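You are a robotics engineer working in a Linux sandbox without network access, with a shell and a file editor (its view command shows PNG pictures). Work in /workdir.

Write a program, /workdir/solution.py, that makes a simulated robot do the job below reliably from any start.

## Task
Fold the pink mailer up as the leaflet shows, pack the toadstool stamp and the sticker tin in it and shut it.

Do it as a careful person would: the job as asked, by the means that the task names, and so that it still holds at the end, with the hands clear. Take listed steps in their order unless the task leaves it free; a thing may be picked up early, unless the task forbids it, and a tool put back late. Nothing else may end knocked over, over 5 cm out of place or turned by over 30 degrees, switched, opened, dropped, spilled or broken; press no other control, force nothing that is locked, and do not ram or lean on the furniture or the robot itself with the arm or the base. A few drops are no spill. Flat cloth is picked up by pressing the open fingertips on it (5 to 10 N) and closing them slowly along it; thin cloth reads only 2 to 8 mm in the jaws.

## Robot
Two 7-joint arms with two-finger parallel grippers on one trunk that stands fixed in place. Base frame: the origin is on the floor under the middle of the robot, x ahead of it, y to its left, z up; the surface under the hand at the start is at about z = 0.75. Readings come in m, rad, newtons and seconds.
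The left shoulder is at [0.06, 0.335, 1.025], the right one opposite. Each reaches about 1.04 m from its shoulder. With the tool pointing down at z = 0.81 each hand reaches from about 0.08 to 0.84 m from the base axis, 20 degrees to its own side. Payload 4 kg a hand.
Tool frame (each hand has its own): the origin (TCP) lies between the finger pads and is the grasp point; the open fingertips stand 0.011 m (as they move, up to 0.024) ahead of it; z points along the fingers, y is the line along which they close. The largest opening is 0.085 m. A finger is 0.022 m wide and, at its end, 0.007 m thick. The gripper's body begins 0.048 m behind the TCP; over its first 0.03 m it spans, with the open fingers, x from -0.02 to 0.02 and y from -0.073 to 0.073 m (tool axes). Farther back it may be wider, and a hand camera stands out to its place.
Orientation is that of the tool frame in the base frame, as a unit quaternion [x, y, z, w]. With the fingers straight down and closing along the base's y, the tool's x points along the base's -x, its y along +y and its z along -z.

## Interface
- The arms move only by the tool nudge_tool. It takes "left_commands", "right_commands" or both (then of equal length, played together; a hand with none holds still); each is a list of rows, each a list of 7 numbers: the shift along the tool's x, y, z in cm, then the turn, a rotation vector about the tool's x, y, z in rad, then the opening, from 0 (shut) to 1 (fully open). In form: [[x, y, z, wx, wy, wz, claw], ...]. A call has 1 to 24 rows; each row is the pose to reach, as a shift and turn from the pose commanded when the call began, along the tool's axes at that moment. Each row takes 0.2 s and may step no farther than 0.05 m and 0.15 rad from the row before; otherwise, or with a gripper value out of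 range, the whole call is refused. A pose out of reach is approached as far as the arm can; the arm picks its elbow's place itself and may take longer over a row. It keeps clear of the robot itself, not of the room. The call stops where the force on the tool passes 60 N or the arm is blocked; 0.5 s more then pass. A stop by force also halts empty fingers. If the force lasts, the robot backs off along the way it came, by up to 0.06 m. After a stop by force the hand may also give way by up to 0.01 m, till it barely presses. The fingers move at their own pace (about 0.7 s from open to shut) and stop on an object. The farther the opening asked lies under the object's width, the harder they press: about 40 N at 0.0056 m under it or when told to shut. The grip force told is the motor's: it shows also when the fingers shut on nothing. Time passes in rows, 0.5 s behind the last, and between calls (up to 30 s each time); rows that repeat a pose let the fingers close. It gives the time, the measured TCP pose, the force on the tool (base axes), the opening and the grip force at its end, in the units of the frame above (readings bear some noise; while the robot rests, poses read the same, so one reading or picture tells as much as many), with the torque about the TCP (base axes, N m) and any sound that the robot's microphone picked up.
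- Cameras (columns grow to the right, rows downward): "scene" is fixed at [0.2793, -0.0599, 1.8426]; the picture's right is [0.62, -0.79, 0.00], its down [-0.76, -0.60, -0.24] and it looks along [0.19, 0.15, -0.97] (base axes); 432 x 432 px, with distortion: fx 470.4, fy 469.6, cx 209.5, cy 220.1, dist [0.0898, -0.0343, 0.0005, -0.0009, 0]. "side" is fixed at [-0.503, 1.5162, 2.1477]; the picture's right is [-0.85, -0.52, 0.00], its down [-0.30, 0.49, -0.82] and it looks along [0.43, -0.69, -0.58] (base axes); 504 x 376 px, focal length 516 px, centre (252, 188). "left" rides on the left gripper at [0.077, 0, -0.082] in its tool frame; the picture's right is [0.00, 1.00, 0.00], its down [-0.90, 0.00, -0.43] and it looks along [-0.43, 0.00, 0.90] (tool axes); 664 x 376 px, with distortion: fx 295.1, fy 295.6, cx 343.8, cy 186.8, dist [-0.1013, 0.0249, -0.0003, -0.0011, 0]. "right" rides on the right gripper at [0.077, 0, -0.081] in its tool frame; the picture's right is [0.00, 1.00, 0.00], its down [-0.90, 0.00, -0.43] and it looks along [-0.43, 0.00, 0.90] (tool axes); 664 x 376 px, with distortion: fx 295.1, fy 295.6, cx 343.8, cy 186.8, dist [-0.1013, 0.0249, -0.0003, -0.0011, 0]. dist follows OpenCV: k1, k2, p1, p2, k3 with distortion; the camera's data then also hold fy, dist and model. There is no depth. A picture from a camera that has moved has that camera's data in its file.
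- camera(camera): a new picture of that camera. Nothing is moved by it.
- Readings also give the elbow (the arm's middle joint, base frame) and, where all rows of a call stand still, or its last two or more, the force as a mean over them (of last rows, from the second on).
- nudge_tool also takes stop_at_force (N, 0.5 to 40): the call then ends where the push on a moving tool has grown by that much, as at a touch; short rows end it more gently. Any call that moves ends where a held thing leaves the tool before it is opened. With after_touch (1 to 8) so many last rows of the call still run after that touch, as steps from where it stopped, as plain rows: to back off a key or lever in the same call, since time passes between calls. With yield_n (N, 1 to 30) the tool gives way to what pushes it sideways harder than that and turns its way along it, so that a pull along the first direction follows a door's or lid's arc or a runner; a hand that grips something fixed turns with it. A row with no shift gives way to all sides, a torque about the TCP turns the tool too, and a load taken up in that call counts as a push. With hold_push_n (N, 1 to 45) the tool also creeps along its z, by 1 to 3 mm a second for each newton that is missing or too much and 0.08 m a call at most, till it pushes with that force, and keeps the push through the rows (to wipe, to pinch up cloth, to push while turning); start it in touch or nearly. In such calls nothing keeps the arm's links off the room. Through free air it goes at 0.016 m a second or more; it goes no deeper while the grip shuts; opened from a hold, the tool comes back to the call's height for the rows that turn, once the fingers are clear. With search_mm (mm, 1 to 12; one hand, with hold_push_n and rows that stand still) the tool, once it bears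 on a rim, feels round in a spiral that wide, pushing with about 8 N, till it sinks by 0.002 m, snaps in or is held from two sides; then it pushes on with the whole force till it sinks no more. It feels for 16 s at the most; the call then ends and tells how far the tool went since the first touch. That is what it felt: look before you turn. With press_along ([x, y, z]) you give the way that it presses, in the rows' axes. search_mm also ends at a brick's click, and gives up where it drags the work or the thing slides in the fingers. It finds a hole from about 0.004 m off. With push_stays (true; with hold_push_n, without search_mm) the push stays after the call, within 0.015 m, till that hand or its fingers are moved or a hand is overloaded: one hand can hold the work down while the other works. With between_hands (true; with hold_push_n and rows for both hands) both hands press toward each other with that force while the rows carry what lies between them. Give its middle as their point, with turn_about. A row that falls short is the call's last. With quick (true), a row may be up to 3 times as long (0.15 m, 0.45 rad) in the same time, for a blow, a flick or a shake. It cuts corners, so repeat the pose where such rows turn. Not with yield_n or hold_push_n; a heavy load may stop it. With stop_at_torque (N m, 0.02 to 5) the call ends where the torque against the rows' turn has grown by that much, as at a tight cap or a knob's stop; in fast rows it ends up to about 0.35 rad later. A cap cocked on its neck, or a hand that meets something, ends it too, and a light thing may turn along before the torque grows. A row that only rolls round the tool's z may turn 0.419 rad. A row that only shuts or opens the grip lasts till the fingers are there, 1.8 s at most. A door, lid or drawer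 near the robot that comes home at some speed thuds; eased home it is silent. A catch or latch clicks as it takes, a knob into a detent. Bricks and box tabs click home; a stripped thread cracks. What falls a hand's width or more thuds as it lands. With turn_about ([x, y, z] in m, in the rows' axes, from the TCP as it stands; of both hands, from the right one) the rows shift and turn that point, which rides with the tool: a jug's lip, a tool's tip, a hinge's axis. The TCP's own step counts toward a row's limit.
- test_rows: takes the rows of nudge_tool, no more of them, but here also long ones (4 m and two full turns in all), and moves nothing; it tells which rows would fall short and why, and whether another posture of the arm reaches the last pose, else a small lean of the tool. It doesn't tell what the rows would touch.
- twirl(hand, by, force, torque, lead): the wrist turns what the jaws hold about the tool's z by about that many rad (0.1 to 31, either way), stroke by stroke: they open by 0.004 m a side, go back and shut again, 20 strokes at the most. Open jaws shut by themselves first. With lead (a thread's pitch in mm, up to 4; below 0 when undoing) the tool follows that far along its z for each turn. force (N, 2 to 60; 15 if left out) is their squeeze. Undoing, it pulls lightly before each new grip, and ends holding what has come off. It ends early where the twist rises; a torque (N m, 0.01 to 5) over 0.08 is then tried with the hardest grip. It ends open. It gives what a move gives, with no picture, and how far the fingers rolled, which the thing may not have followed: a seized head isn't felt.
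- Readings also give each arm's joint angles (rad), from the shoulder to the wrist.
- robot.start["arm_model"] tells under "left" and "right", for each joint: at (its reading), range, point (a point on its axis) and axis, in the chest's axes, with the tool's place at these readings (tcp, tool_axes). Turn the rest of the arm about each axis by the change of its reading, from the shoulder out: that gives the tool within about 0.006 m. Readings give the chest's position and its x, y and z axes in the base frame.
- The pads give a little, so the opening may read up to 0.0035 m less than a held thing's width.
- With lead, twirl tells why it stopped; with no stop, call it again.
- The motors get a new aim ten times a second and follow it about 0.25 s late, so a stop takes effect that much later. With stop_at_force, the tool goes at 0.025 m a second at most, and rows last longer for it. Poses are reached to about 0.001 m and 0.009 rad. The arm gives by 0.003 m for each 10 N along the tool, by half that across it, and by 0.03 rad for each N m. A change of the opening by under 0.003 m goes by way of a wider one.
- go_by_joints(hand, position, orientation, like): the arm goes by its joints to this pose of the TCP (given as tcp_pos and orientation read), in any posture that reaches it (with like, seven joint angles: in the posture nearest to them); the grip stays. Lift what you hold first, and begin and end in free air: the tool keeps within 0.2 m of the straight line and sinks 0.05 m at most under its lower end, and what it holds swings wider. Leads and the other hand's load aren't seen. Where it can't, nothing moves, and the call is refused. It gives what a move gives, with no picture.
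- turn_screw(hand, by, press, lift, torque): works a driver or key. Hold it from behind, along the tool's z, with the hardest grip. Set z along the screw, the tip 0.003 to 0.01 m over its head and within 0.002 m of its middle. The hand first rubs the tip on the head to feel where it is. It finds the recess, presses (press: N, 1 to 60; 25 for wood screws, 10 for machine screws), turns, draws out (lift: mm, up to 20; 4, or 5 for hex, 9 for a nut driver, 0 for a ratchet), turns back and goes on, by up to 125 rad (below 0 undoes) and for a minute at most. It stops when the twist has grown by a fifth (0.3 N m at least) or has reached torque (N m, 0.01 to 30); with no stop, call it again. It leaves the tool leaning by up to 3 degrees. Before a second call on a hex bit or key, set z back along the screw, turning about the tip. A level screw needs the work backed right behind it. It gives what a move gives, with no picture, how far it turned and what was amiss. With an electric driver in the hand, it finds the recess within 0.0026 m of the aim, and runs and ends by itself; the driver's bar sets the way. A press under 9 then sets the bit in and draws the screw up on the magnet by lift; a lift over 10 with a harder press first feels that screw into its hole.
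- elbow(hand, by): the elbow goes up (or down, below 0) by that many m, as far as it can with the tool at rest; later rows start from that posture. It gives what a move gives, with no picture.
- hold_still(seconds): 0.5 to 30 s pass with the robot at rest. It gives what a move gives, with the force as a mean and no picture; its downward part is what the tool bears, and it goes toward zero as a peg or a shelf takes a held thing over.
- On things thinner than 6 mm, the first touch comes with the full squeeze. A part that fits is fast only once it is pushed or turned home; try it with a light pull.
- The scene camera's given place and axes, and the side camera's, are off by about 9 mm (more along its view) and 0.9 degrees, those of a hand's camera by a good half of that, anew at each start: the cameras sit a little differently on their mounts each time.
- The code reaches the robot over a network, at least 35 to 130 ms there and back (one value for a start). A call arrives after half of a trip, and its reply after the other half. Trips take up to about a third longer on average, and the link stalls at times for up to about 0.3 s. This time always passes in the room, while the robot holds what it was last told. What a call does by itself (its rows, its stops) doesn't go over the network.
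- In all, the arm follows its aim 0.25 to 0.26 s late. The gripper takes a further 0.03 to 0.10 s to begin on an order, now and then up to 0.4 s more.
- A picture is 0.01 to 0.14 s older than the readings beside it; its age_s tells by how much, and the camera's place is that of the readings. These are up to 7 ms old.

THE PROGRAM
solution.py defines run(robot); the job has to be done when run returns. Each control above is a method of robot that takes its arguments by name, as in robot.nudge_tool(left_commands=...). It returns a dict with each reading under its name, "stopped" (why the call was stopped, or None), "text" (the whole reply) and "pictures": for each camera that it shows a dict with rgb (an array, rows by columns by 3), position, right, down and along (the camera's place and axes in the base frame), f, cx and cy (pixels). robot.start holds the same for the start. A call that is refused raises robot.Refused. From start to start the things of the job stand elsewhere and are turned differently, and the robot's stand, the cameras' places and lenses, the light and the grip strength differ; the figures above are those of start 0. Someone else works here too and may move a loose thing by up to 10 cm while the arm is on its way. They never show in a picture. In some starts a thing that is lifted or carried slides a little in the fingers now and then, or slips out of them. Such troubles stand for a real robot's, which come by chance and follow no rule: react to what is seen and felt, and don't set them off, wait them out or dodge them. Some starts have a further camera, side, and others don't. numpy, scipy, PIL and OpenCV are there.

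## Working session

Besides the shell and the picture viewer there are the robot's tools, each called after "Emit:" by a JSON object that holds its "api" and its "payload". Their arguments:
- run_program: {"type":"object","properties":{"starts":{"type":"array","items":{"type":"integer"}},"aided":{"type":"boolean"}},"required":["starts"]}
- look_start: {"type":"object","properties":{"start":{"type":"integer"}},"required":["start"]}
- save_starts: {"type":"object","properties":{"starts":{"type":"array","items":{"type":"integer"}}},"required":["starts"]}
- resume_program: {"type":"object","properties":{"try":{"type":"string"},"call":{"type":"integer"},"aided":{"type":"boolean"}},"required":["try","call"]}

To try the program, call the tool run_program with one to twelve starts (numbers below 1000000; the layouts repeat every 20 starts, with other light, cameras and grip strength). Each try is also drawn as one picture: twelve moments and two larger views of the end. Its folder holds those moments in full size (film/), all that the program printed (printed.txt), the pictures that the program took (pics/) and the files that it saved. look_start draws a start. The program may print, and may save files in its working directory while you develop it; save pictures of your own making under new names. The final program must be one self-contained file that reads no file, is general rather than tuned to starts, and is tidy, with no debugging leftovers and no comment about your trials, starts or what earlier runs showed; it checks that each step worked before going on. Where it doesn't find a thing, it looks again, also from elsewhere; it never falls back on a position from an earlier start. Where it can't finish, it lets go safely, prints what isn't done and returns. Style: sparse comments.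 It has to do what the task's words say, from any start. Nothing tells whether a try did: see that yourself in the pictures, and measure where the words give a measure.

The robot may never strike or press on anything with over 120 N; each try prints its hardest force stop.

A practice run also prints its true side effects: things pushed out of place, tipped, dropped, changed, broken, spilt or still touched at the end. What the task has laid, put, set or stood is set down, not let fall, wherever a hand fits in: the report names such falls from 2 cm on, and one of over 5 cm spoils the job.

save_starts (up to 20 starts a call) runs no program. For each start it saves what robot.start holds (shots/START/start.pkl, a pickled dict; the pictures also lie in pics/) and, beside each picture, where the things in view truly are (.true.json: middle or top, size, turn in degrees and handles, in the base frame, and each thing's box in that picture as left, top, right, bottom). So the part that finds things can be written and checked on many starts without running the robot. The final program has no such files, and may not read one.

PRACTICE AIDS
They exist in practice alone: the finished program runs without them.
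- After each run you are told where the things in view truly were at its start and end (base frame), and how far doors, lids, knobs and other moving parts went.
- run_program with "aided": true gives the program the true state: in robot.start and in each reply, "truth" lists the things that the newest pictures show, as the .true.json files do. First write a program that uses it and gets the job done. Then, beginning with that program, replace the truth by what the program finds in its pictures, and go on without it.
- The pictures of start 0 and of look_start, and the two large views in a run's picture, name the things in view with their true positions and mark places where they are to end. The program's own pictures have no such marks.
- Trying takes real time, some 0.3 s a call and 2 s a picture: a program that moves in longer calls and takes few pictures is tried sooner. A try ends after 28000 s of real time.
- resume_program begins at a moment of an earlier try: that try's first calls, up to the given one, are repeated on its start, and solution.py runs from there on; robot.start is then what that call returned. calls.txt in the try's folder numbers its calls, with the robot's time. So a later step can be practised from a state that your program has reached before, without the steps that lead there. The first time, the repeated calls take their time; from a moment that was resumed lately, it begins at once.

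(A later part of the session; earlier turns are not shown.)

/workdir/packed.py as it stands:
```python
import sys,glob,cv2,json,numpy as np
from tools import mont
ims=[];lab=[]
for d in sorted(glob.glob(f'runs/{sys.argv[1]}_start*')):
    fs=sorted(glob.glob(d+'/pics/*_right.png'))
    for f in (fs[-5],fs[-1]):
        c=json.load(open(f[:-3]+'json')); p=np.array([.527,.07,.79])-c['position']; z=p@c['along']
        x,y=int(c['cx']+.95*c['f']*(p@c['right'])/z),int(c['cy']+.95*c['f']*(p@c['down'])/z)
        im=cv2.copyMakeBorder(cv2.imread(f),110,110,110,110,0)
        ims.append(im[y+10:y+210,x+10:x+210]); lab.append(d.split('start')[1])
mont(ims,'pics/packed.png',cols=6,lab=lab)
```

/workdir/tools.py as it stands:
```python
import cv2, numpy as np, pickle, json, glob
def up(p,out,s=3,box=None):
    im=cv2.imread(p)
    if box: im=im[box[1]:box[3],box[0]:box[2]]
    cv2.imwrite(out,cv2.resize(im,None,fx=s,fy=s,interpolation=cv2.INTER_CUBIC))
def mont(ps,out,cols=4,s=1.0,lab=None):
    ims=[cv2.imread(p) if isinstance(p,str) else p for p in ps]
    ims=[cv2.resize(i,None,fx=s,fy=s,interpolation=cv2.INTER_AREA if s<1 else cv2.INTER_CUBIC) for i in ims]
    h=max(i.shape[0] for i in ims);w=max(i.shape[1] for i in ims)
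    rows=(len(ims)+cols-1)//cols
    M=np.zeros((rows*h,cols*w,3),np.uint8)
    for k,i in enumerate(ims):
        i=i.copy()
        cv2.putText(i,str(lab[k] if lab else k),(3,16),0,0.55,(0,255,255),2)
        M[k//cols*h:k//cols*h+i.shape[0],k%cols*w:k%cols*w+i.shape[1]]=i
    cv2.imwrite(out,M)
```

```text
truly, at the end (base frame, m): pink mailer middle [0.529, 0.073, 0.751], turned -84.0 degrees; toadstool stamp middle [0.532, 0.117, 0.762], turned -175.0 degrees; pink mailer inside top [0.533, 0.073, 0.753], turned -84.0 degrees; sticker tin middle [0.528, 0.054, 0.761], turned 60.0 degrees; pink mailer right wall top middle [0.539, -0.012, 0.811], turned to 86.4 degrees (shut 90.0, open 0.0); pink mailer left wall top middle [0.52, 0.158, 0.81], turned to 91.2 degrees (shut 90.0, open 0.0); pink mailer right outer wall middle [0.539, -0.015, 0.781], turned to 89.5 degrees (shut 90.0, open 0.0); pink mailer left outer wall middle [0.519, 0.161, 0.781], turned to 89.5 degrees (shut 90.0, open 0.0); pink mailer left back ear middle [0.549, 0.161, 0.779], turned to 89.5 degrees (shut 90.0, open 0.0); pink mailer right lid wing middle [0.538, -0.003, 0.787], turned to 90.6 degrees (shut 90.0, open 0.0); pink mailer left lid wing middle [0.521, 0.149, 0.787], turned to 90.8 degrees (shut 90.0, open 0.0); pink mailer right front ear middle [0.508, -0.015, 0.78], turned to 89.5 degrees (shut 90.0, open 0.0); pink mailer right inner wall middle [0.538, -0.008, 0.782], turned to 92.9 degrees (shut 90.0, open 0.0); pink mailer left inner wall middle [0.52, 0.154, 0.781], turned to 88.1 degrees (shut 90.0, open 0.0); pink mailer right back ear middle [0.568, -0.008, 0.779], turned to 89.5 degrees (shut 90.0, open 0.0); pink mailer left front ear middle [0.489, 0.154, 0.78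], turned to 89.5 degrees (shut 90.0, open 0.0)
truly, parts that move: pink mailer left lid wing turns from 90 (shut) to 0 (open) degrees: 0 at the start, 0 to 172 on the way, 90.8 at the end; pink mailer lid turns from 90 (shut) to 0 (open) degrees: -0 at the start, -6.1 to 91.3 on the way, 91.3 at the end; pink mailer left back ear turns from 90 (shut) to 0 (open) degrees: 0 at the start, -35.2 to 165.2 on the way, 89.5 at the end; pink mailer tuck flap turns from 90 (shut) to 0 (open) degrees: -0 at the start, -0.1 to 107.9 on the way, 88.3 at the end; pink mailer back wall turns from 90 (shut) to 0 (open) degrees: -0 at the start, -0 to 151.4 on the way, 91.1 at the end; pink mailer left outer wall turns from 90 (shut) to 0 (open) degrees: -0 at the start, -0.1 to 90.4 on the way, 89.5 at the end; pink mailer left wall top turns from 90 (shut) to 0 (open) degrees: 0 at the start, -0.9 to 99 on the way, 91.2 at the end; pink mailer right lid wing turns from 90 (shut) to 0 (open) degrees: 0 at the start, 0 to 172 on the way, 90.6 at the end
The mailer is folded, packed and shut.

start 156: the program ran to its end; ended at 785 s after 449 calls; force stops 0; side effects: none; picture: runs/068_start156/film.png
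truly, at the start (base frame, m): pink mailer middle [0.397, -0.089, 0.751], turned -88.0 degrees; toadstool stamp middle [0.614, 0.308, 0.759], turned 92.0 degrees; pink mailer inside top [0.401, -0.089, 0.753], turned -88.0 degrees; sticker tin middle [0.503, -0.273, 0.758], turned -180.0 degrees; pink mailer right back ear middle [0.483, -0.194, 0.751], turned to 0.0 degrees (shut 90.0, open 0.0); pink mailer right lid wing middle [0.566, -0.181, 0.751], turned to 0.0 degrees (shut 90.0, open 0.0); pink mailer right wall top middle [0.403, -0.24, 0.751], turned to 0.0 degrees (shut 90.0, open 0.0); pink mailer right outer wall middle [0.402, -0.207, 0.751], turned to -0.0 degrees (shut 90.0, open 0.0); pink mailer right inner wall middle [0.405, -0.272, 0.751], turned to 0.0 degrees (shut 90.0, open 0.0); pink mailer back wall middle [0.48, -0.086, 0.751], turned to -0.0 degrees (shut 90.0, open 0.0); pink mailer lid middle [0.561, -0.082, 0.751], turned to -0.0 degrees (shut 90.0, open 0.0); pink mailer left inner wall middle [0.389, 0.094, 0.751], turned to 0.0 degrees (shut 90.0, open 0.0); pink mailer left back ear middle [0.474, 0.023, 0.751], turned to 0.0 degrees (shut 90.0, open 0.0); pink mailer left lid wing middle [0.558, 0.016, 0.751], turned to 0.0 degrees (shut 90.0, open 0.0); pink mailer right front ear middle [0.32, -0.201, 0.751], turned to -0.0 degrees (shut 90.0, open 0.0); pink mailer left wall top middle [0.391, 0.062, 0.751], turned to 0.0 degrees (shut 90.0, open 0.0)
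truly, at the end (base frame, m): pink mailer middle [0.522, 0.077, 0.751], turned -88.0 degrees; toadstool stamp middle [0.518, 0.124, 0.762], turned 3.0 degrees; pink mailer inside top [0.526, 0.077, 0.753], turned -88.0 degrees; sticker tin middle [0.523, 0.061, 0.761], turned -115.0 degrees; pink mailer right wall top middle [0.525, -0.008, 0.811], turned to 90.3 degrees (shut 90.0, open 0.0); pink mailer left wall top middle [0.519, 0.162, 0.811], turned to 87.7 degrees (shut 90.0, open 0.0); pink mailer left outer wall middle [0.519, 0.165, 0.781], turned to 89.5 degrees (shut 90.0, open 0.0); pink mailer right outer wall middle [0.526, -0.012, 0.781], turned to 89.5 degrees (shut 90.0, open 0.0); pink mailer right lid wing middle [0.526, 0.0, 0.787], turned to 89.4 degrees (shut 90.0, open 0.0); pink mailer left lid wing middle [0.52, 0.154, 0.787], turned to 90.8 degrees (shut 90.0, open 0.0); pink mailer left back ear middle [0.548, 0.163, 0.779], turned to 89.5 degrees (shut 90.0, open 0.0); pink mailer left inner wall middle [0.519, 0.158, 0.782], turned to 91.6 degrees (shut 90.0, open 0.0); pink mailer right inner wall middle [0.525, -0.004, 0.781], turned to 89.0 degrees (shut 90.0, open 0.0); pink mailer right back ear middle [0.555, -0.007, 0.779], turned to 89.5 degrees (shut 90.0, open 0.0); pink mailer right front ear middle [0.495, -0.009, 0.78], turned to 89.5 degrees (shut 90.0, open 0.0); pink mailer left front ear middle [0.488, 0.161, 0.78], turned to 89.5 degrees (shut 90.0, open 0.0)
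truly, parts that move: pink mailer right back ear turns from 90 (shut) to 0 (open) degrees: 0 at the start, -31.4 to 165.5 on the way, 89.5 at the end; pink mailer right lid wing turns from 90 (shut) to 0 (open) degrees: 0 at the start, 0 to 172 on the way, 89.4 at the end; pink mailer right wall top turns from 90 (shut) to 0 (open) degrees: 0 at the start, -0.8 to 99.1 on the way, 90.3 at the end; pink mailer right outer wall turns from 90 (shut) to 0 (open) degrees: -0 at the start, -0.1 to 90.4 on the way, 89.5 at the end; pink mailer right inner wall turns from 90 (shut) to 0 (open) degrees: 0 at the start, 0 to 107.9 on the way, 89 at the end; pink mailer back wall turns from 90 (shut) to 0 (open) degrees: -0 at the start, -0 to 150.2 on the way, 91.1 at the end; pink mailer lid turns from 90 (shut) to 0 (open) degrees: -0 at the start, -6.3 to 90.8 on the way, 90.8 at the end; pink mailer left inner wall turns from 90 (shut) to 0 (open) degrees: 0 at the start, 0 to 107.6 on the way, 91.6 at the end
trouble when trying to pack the sticker tin: stopped in row 1 (right hand): the force on the tool changed by as much as was asked; the commanded pose now lies on the row's line, as far along as the tool got
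The mailer is folded, packed and shut.

start 157: the program ran to its end; ended at 816 s after 448 calls; force stops 0; side effects: none; picture: runs/068_start157/film.png
truly, at the start (base frame, m): pink mailer middle [0.422, -0.05, 0.751], turned -135.0 degrees; toadstool stamp middle [0.368, 0.321, 0.759], turned -26.0 degrees; pink mailer inside top [0.425, -0.053, 0.753], turned -135.0 degrees; sticker tin middle [0.44, -0.304, 0.758], turned 128.0 degrees; pink mailer left inner wall middle [0.551, 0.081, 0.751], turned to 0.0 degrees (shut 90.0, open 0.0); pink mailer right lid wing middle [0.471, -0.236, 0.751], turned to 0.0 degrees (shut 90.0, open 0.0); pink mailer left wall top middle [0.528, 0.058, 0.751], turned to 0.0 degrees (shut 90.0, open 0.0); pink mailer left front ear middle [0.441, 0.085, 0.751], turned to -0.0 degrees (shut 90.0, open 0.0); pink mailer left outer wall middle [0.505, 0.034, 0.751], turned to -0.0 degrees (shut 90.0, open 0.0); pink mailer right back ear middle [0.404, -0.184, 0.751], turned to 0.0 degrees (shut 90.0, open 0.0); pink mailer lid middle [0.539, -0.165, 0.751], turned to -0.0 degrees (shut 90.0, open 0.0); pink mailer tuck flap middle [0.595, -0.22, 0.751], turned to -0.0 degrees (shut 90.0, open 0.0); pink mailer back wall middle [0.482, -0.108, 0.751], turned to -0.0 degrees (shut 90.0, open 0.0); pink mailer left back ear middle [0.557, -0.03, 0.751], turned to 0.0 degrees (shut 90.0, open 0.0); pink mailer right outer wall middle [0.34, -0.134, 0.751], turned to -0.0 degrees (shut 90.0, open 0.0); mailer leaflet middle [0.784, 0.045, 0.883], turned -91.0 degrees
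truly, at the end (base frame, m): pink mailer middle [0.528, 0.061, 0.751], turned -85.0 degrees; toadstool stamp middle [0.526, 0.106, 0.762], turned -174.0 degrees; pink mailer inside top [0.532, 0.061, 0.753], turned -85.0 degrees; sticker tin middle [0.526, 0.042, 0.761], turned -166.0 degrees; pink mailer left wall top middle [0.52, 0.146, 0.811], turned to 90.4 degrees (shut 90.0, open 0.0); pink mailer right wall top middle [0.536, -0.024, 0.811], turned to 89.7 degrees (shut 90.0, open 0.0); pink mailer left outer wall middle [0.52, 0.149, 0.781], turned to 89.5 degrees (shut 90.0, open 0.0); pink mailer right outer wall middle [0.536, -0.027, 0.781], turned to 89.5 degrees (shut 90.0, open 0.0); pink mailer left lid wing middle [0.522, 0.138, 0.788], turned to 89.9 degrees (shut 90.0, open 0.0); pink mailer right lid wing middle [0.536, -0.015, 0.788], turned to 90.8 degrees (shut 90.0, open 0.0); pink mailer left back ear middle [0.55, 0.149, 0.78], turned to 89.5 degrees (shut 90.0, open 0.0); pink mailer left inner wall middle [0.521, 0.142, 0.781], turned to 89.0 degrees (shut 90.0, open 0.0); pink mailer right inner wall middle [0.535, -0.02, 0.782], turned to 89.6 degrees (shut 90.0, open 0.0); pink mailer right front ear middle [0.506, -0.026, 0.78], turned to 89.5 degrees (shut 90.0, open 0.0); pink mailer right back ear middle [0.566, -0.021, 0.78], turned to 89.5 degrees (shut 90.0, open 0.0); pink mailer left front ear middle [0.49, 0.143, 0.78], turned to 89.5 degrees (shut 90.0, open 0.0)
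truly, parts that move: pink mailer left inner wall turns from 90 (shut) to 0 (open) degrees: 0 at the start, 0 to 109.5 on the way, 89 at the end; pink mailer right lid wing turns from 90 (shut) to 0 (open) degrees: 0 at the start, 0 to 172 on the way, 90.8 at the end; pink mailer left wall top turns from 90 (shut) to 0 (open) degrees: 0 at the start, -0.9 to 99.1 on the way, 90.4 at the end; pink mailer left front ear turns from 90 (shut) to 0 (open) degrees: -0 at the start, -38.2 to 172 on the way, 89.5 at the end; pink mailer left outer wall turns from 90 (shut) to 0 (open) degrees: -0 at the start, -0.1 to 90.4 on the way, 89.5 at the end; pink mailer right back ear turns from 90 (shut) to 0 (open) degrees: 0 at the start, -34 to 165.2 on the way, 89.5 at the end; pink mailer lid turns from 90 (shut) to 0 (open) degrees: -0 at the start, -6.1 to 90.5 on the way, 90.5 at the end; pink mailer tuck flap turns from 90 (shut) to 0 (open) degrees: -0 at the start, -0 to 100 on the way, 89 at the end
trouble when trying to move the toadstool stamp out of the way: the toadstool stamp is not in the fingers
The mailer is folded, packed and shut.

start 158: the program ran to its end; ended at 805 s after 448 calls; force stops 0; side effects: none; picture: runs/068_start158/film.png
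truly, at the start (base frame, m): pink mailer middle [0.458, 0.128, 0.751], turned 169.0 degrees; toadstool stamp middle [0.435, 0.307, 0.759], turned -118.0 degrees; pink mailer inside top [0.457, 0.124, 0.753], turned 169.0 degrees; sticker tin middle [0.384, -0.284, 0.758], turned 40.0 degrees; pink mailer left lid wing middle [0.522, -0.053, 0.751], turned to 0.0 degrees (shut 90.0, open 0.0); pink mailer tuck flap middle [0.41, -0.109, 0.751], turned to -0.0 degrees (shut 90.0, open 0.0); pink mailer lid middle [0.425, -0.033, 0.751], turned to -0.0 degrees (shut 90.0, open 0.0); pink mailer front wall middle [0.474, 0.209, 0.751], turned to 0.0 degrees (shut 90.0, open 0.0); pink mailer left back ear middle [0.548, 0.026, 0.751], turned to 0.0 degrees (shut 90.0, open 0.0); pink mailer left front ear middle [0.58, 0.186, 0.751], turned to -0.0 degrees (shut 90.0, open 0.0); pink mailer back wall middle [0.441, 0.046, 0.751], turned to -0.0 degrees (shut 90.0, open 0.0); pink mailer right front ear middle [0.368, 0.229, 0.751], turned to -0.0 degrees (shut 90.0, open 0.0); pink mailer right lid wing middle [0.328, -0.014, 0.751], turned to 0.0 degrees (shut 90.0, open 0.0); pink mailer left outer wall middle [0.573, 0.104, 0.751], turned to -0.0 degrees (shut 90.0, open 0.0); pink mailer left wall top middle [0.606, 0.098, 0.751], turned to 0.0 degrees (shut 90.0, open 0.0); pink mailer left inner wall middle [0.637, 0.091, 0.751], turned to 0.0 degrees (shut 90.0, open 0.0)
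truly, at the end (base frame, m): pink mailer middle [0.528, 0.07, 0.751], turned -86.0 degrees; toadstool stamp middle [0.526, 0.117, 0.762], turned -175.0 degrees; pink mailer inside top [0.532, 0.071, 0.753], turned -86.0 degrees; sticker tin middle [0.528, 0.052, 0.761], turned 104.0 degrees; pink mailer right wall top middle [0.534, -0.015, 0.81], turned to 90.7 degrees (shut 90.0, open 0.0); pink mailer left wall top middle [0.521, 0.155, 0.811], turned to 88.7 degrees (shut 90.0, open 0.0); pink mailer right outer wall middle [0.534, -0.018, 0.781], turned to 89.5 degrees (shut 90.0, open 0.0); pink mailer right lid wing middle [0.533, -0.006, 0.788], turned to 90.5 degrees (shut 90.0, open 0.0); pink mailer left outer wall middle [0.521, 0.159, 0.781], turned to 89.5 degrees (shut 90.0, open 0.0); pink mailer left lid wing middle [0.522, 0.147, 0.788], turned to 90.5 degrees (shut 90.0, open 0.0); pink mailer left back ear middle [0.551, 0.157, 0.779], turned to 89.5 degrees (shut 90.0, open 0.0); pink mailer right inner wall middle [0.533, -0.011, 0.781], turned to 88.6 degrees (shut 90.0, open 0.0); pink mailer right front ear middle [0.503, -0.017, 0.78], turned to 89.5 degrees (shut 90.0, open 0.0); pink mailer left inner wall middle [0.522, 0.152, 0.782], turned to 90.6 degrees (shut 90.0, open 0.0); pink mailer right back ear middle [0.563, -0.012, 0.779], turned to 89.5 degrees (shut 90.0, open 0.0); pink mailer left front ear middle [0.491, 0.153, 0.78], turned to 89.5 degrees (shut 90.0, open 0.0)
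truly, parts that move: pink mailer left lid wing turns from 90 (shut) to 0 (open) degrees: 0 at the start, 0 to 172 on the way, 90.5 at the end; pink mailer tuck flap turns from 90 (shut) to 0 (open) degrees: -0 at the start, -0.1 to 104.4 on the way, 90.2 at the end; pink mailer lid turns from 90 (shut) to 0 (open) degrees: -0 at the start, -6 to 89.4 on the way, 89.4 at the end; pink mailer front wall turns from 90 (shut) to 0 (open) degrees: 0 at the start, 0 to 152.2 on the way, 89.2 at the end; pink mailer left back ear turns from 90 (shut) to 0 (open) degrees: 0 at the start, -35.7 to 164.4 on the way, 89.5 at the end; pink mailer left front ear turns from 90 (shut) to 0 (open) degrees: -0 at the start, -37.1 to 172 on the way, 89.5 at the end; pink mailer back wall turns from 90 (shut) to 0 (open) degrees: -0 at the start, -0 to 151.5 on the way, 91.2 at the end; pink mailer right front ear turns from 90 (shut) to 0 (open) degrees: -0 at the start, -37.1 to 170.1 on the way, 89.5 at the end
The mailer is folded, packed and shut.

start 159: the program ran to its end; ended at 810 s after 433 calls; force stops 0; side effects: none; picture: runs/068_start159/film.png
truly, at the start (base frame, m): pink mailer middle [0.315, 0.134, 0.751], turned -79.0 degrees; toadstool stamp middle [0.36, 0.48, 0.759], turned -134.0 degrees; pink mailer inside top [0.319, 0.135, 0.753], turned -79.0 degrees; sticker tin middle [0.484, -0.085, 0.758], turned 95.0 degrees; pink mailer right wall top middle [0.343, -0.014, 0.751], turned to 0.0 degrees (shut 90.0, open 0.0); pink mailer right outer wall middle [0.337, 0.018, 0.751], turned to -0.0 degrees (shut 90.0, open 0.0); pink mailer right inner wall middle [0.349, -0.046, 0.751], turned to 0.0 degrees (shut 90.0, open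 0.0); pink mailer right back ear middle [0.416, 0.043, 0.751], turned to 0.0 degrees (shut 90.0, open 0.0); pink mailer right front ear middle [0.255, 0.012, 0.751], turned to -0.0 degrees (shut 90.0, open 0.0); pink mailer right lid wing middle [0.495, 0.068, 0.751], turned to 0.0 degrees (shut 90.0, open 0.0); pink mailer back wall middle [0.397, 0.15, 0.751], turned to -0.0 degrees (shut 90.0, open 0.0); pink mailer front wall middle [0.234, 0.118, 0.751], turned to 0.0 degrees (shut 90.0, open 0.0); pink mailer lid middle [0.477, 0.165, 0.751], turned to -0.0 degrees (shut 90.0, open 0.0); white divider middle [0.605, 0.78, 0.779], turned 0.0 degrees; pink mailer tuck flap middle [0.553, 0.179, 0.751], turned to -0.0 degrees (shut 90.0, open 0.0); pink mailer left back ear middle [0.375, 0.256, 0.751], turned to 0.0 degrees (shut 90.0, open 0.0)
truly, at the end (base frame, m): pink mailer middle [0.526, 0.068, 0.751], turned -85.0 degrees; toadstool stamp middle [0.524, 0.113, 0.762], turned -174.0 degrees; pink mailer inside top [0.53, 0.068, 0.753], turned -85.0 degrees; sticker tin middle [0.524, 0.051, 0.761], turned 158.0 degrees; pink mailer right wall top middle [0.533, -0.017, 0.811], turned to 88.1 degrees (shut 90.0, open 0.0); pink mailer left wall top middle [0.519, 0.153, 0.81], turned to 90.6 degrees (shut 90.0, open 0.0); pink mailer right outer wall middle [0.533, -0.02, 0.781], turned to 89.5 degrees (shut 90.0, open 0.0); pink mailer left outer wall middle [0.519, 0.156, 0.781], turned to 89.5 degrees (shut 90.0, open 0.0); pink mailer left back ear middle [0.549, 0.155, 0.779], turned to 89.5 degrees (shut 90.0, open 0.0); pink mailer right lid wing middle [0.534, -0.008, 0.787], turned to 90.7 degrees (shut 90.0, open 0.0); pink mailer left lid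 wing middle [0.521, 0.145, 0.787], turned to 90.5 degrees (shut 90.0, open 0.0); pink mailer right inner wall middle [0.533, -0.013, 0.782], turned to 91.2 degrees (shut 90.0, open 0.0); pink mailer left inner wall middle [0.519, 0.149, 0.781], turned to 88.7 degrees (shut 90.0, open 0.0); pink mailer right back ear middle [0.563, -0.014, 0.779], turned to 89.5 degrees (shut 90.0, open 0.0); pink mailer left front ear middle [0.489, 0.15, 0.78], turned to 89.5 degrees (shut 90.0, open 0.0); pink mailer lid middle [0.527, 0.068, 0.808], turned to 91.5 degrees (shut 90.0, open 0.0)
truly, parts that move: pink mailer right wall top turns from 90 (shut) to 0 (open) degrees: 0 at the start, -0.8 to 99.2 on the way, 88.1 at the end; pink mailer right outer wall turns from 90 (shut) to 0 (open) degrees: -0 at the start, -0.1 to 90.4 on the way, 89.5 at the end; pink mailer right inner wall turns from 90 (shut) to 0 (open) degrees: 0 at the start, 0 to 107.6 on the way, 91.2 at the end; pink mailer right back ear turns from 90 (shut) to 0 (open) degrees: 0 at the start, -33.3 to 166.9 on the way, 89.5 at the end; pink mailer right front ear turns from 90 (shut) to 0 (open) degrees: -0 at the start, -38.1 to 169.7 on the way, 89.5 at the end; pink mailer right lid wing turns from 90 (shut) to 0 (open) degrees: 0 at the start, 0 to 172 on the way, 90.7 at the end; pink mailer back wall turns from 90 (shut) to 0 (open) degrees: -0 at the start, -0 to 150.8 on the way, 90.8 at the end; pink mailer front wall turns from 90 (shut) to 0 (open) degrees: 0 at the start, 0 to 152.4 on the way, 89.7 at the end
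The mailer is folded, packed and shut.
```

```bash
cd /workdir && python3 packed.py 068 && md5sum solution.py v/067/final_solution.py && grep -nE "open\(|pickle|truth|import " solution.py
```

```text
7807597c8a9fb40a4ae6e5fe9c55e932  solution.py
7807597c8a9fb40a4ae6e5fe9c55e932  v/067/final_solution.py
2:import re
3:from contextlib import suppress
5:import numpy as np
6:import cv2
7:from scipy.spatial.transform import Rotation
```

View /workdir/pics/packed.png

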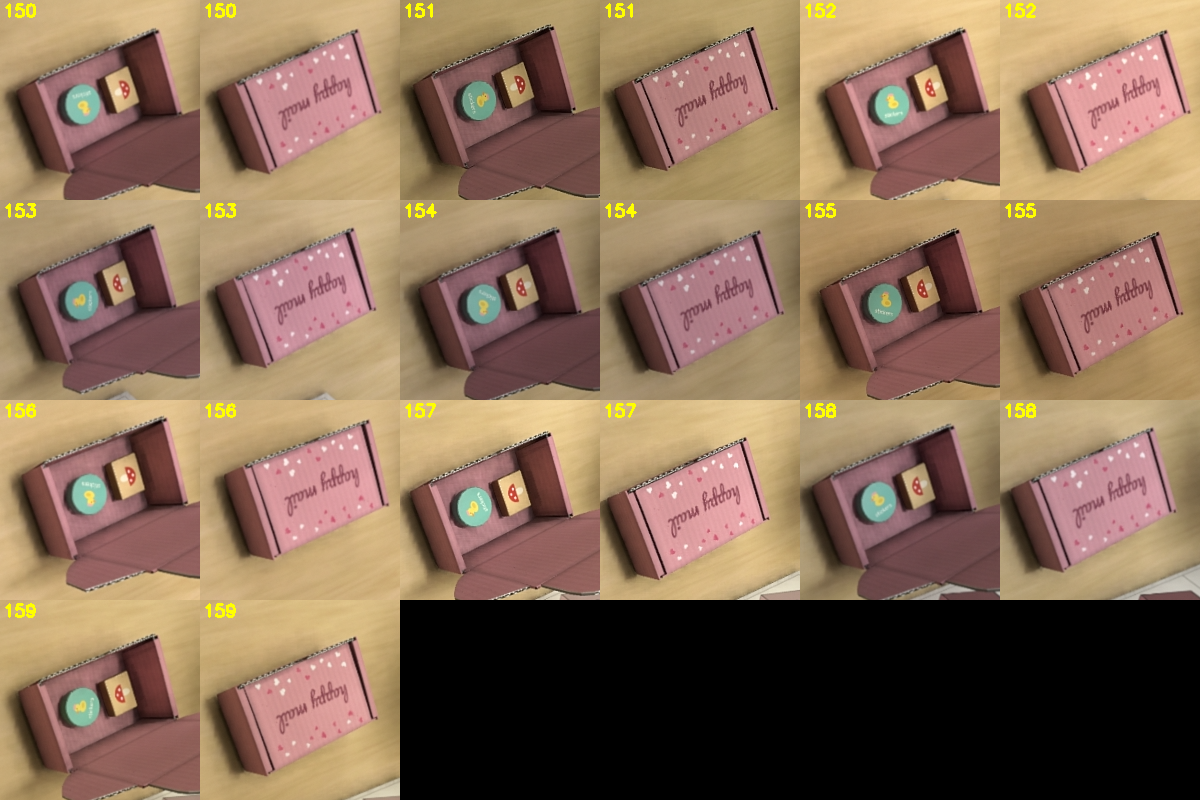

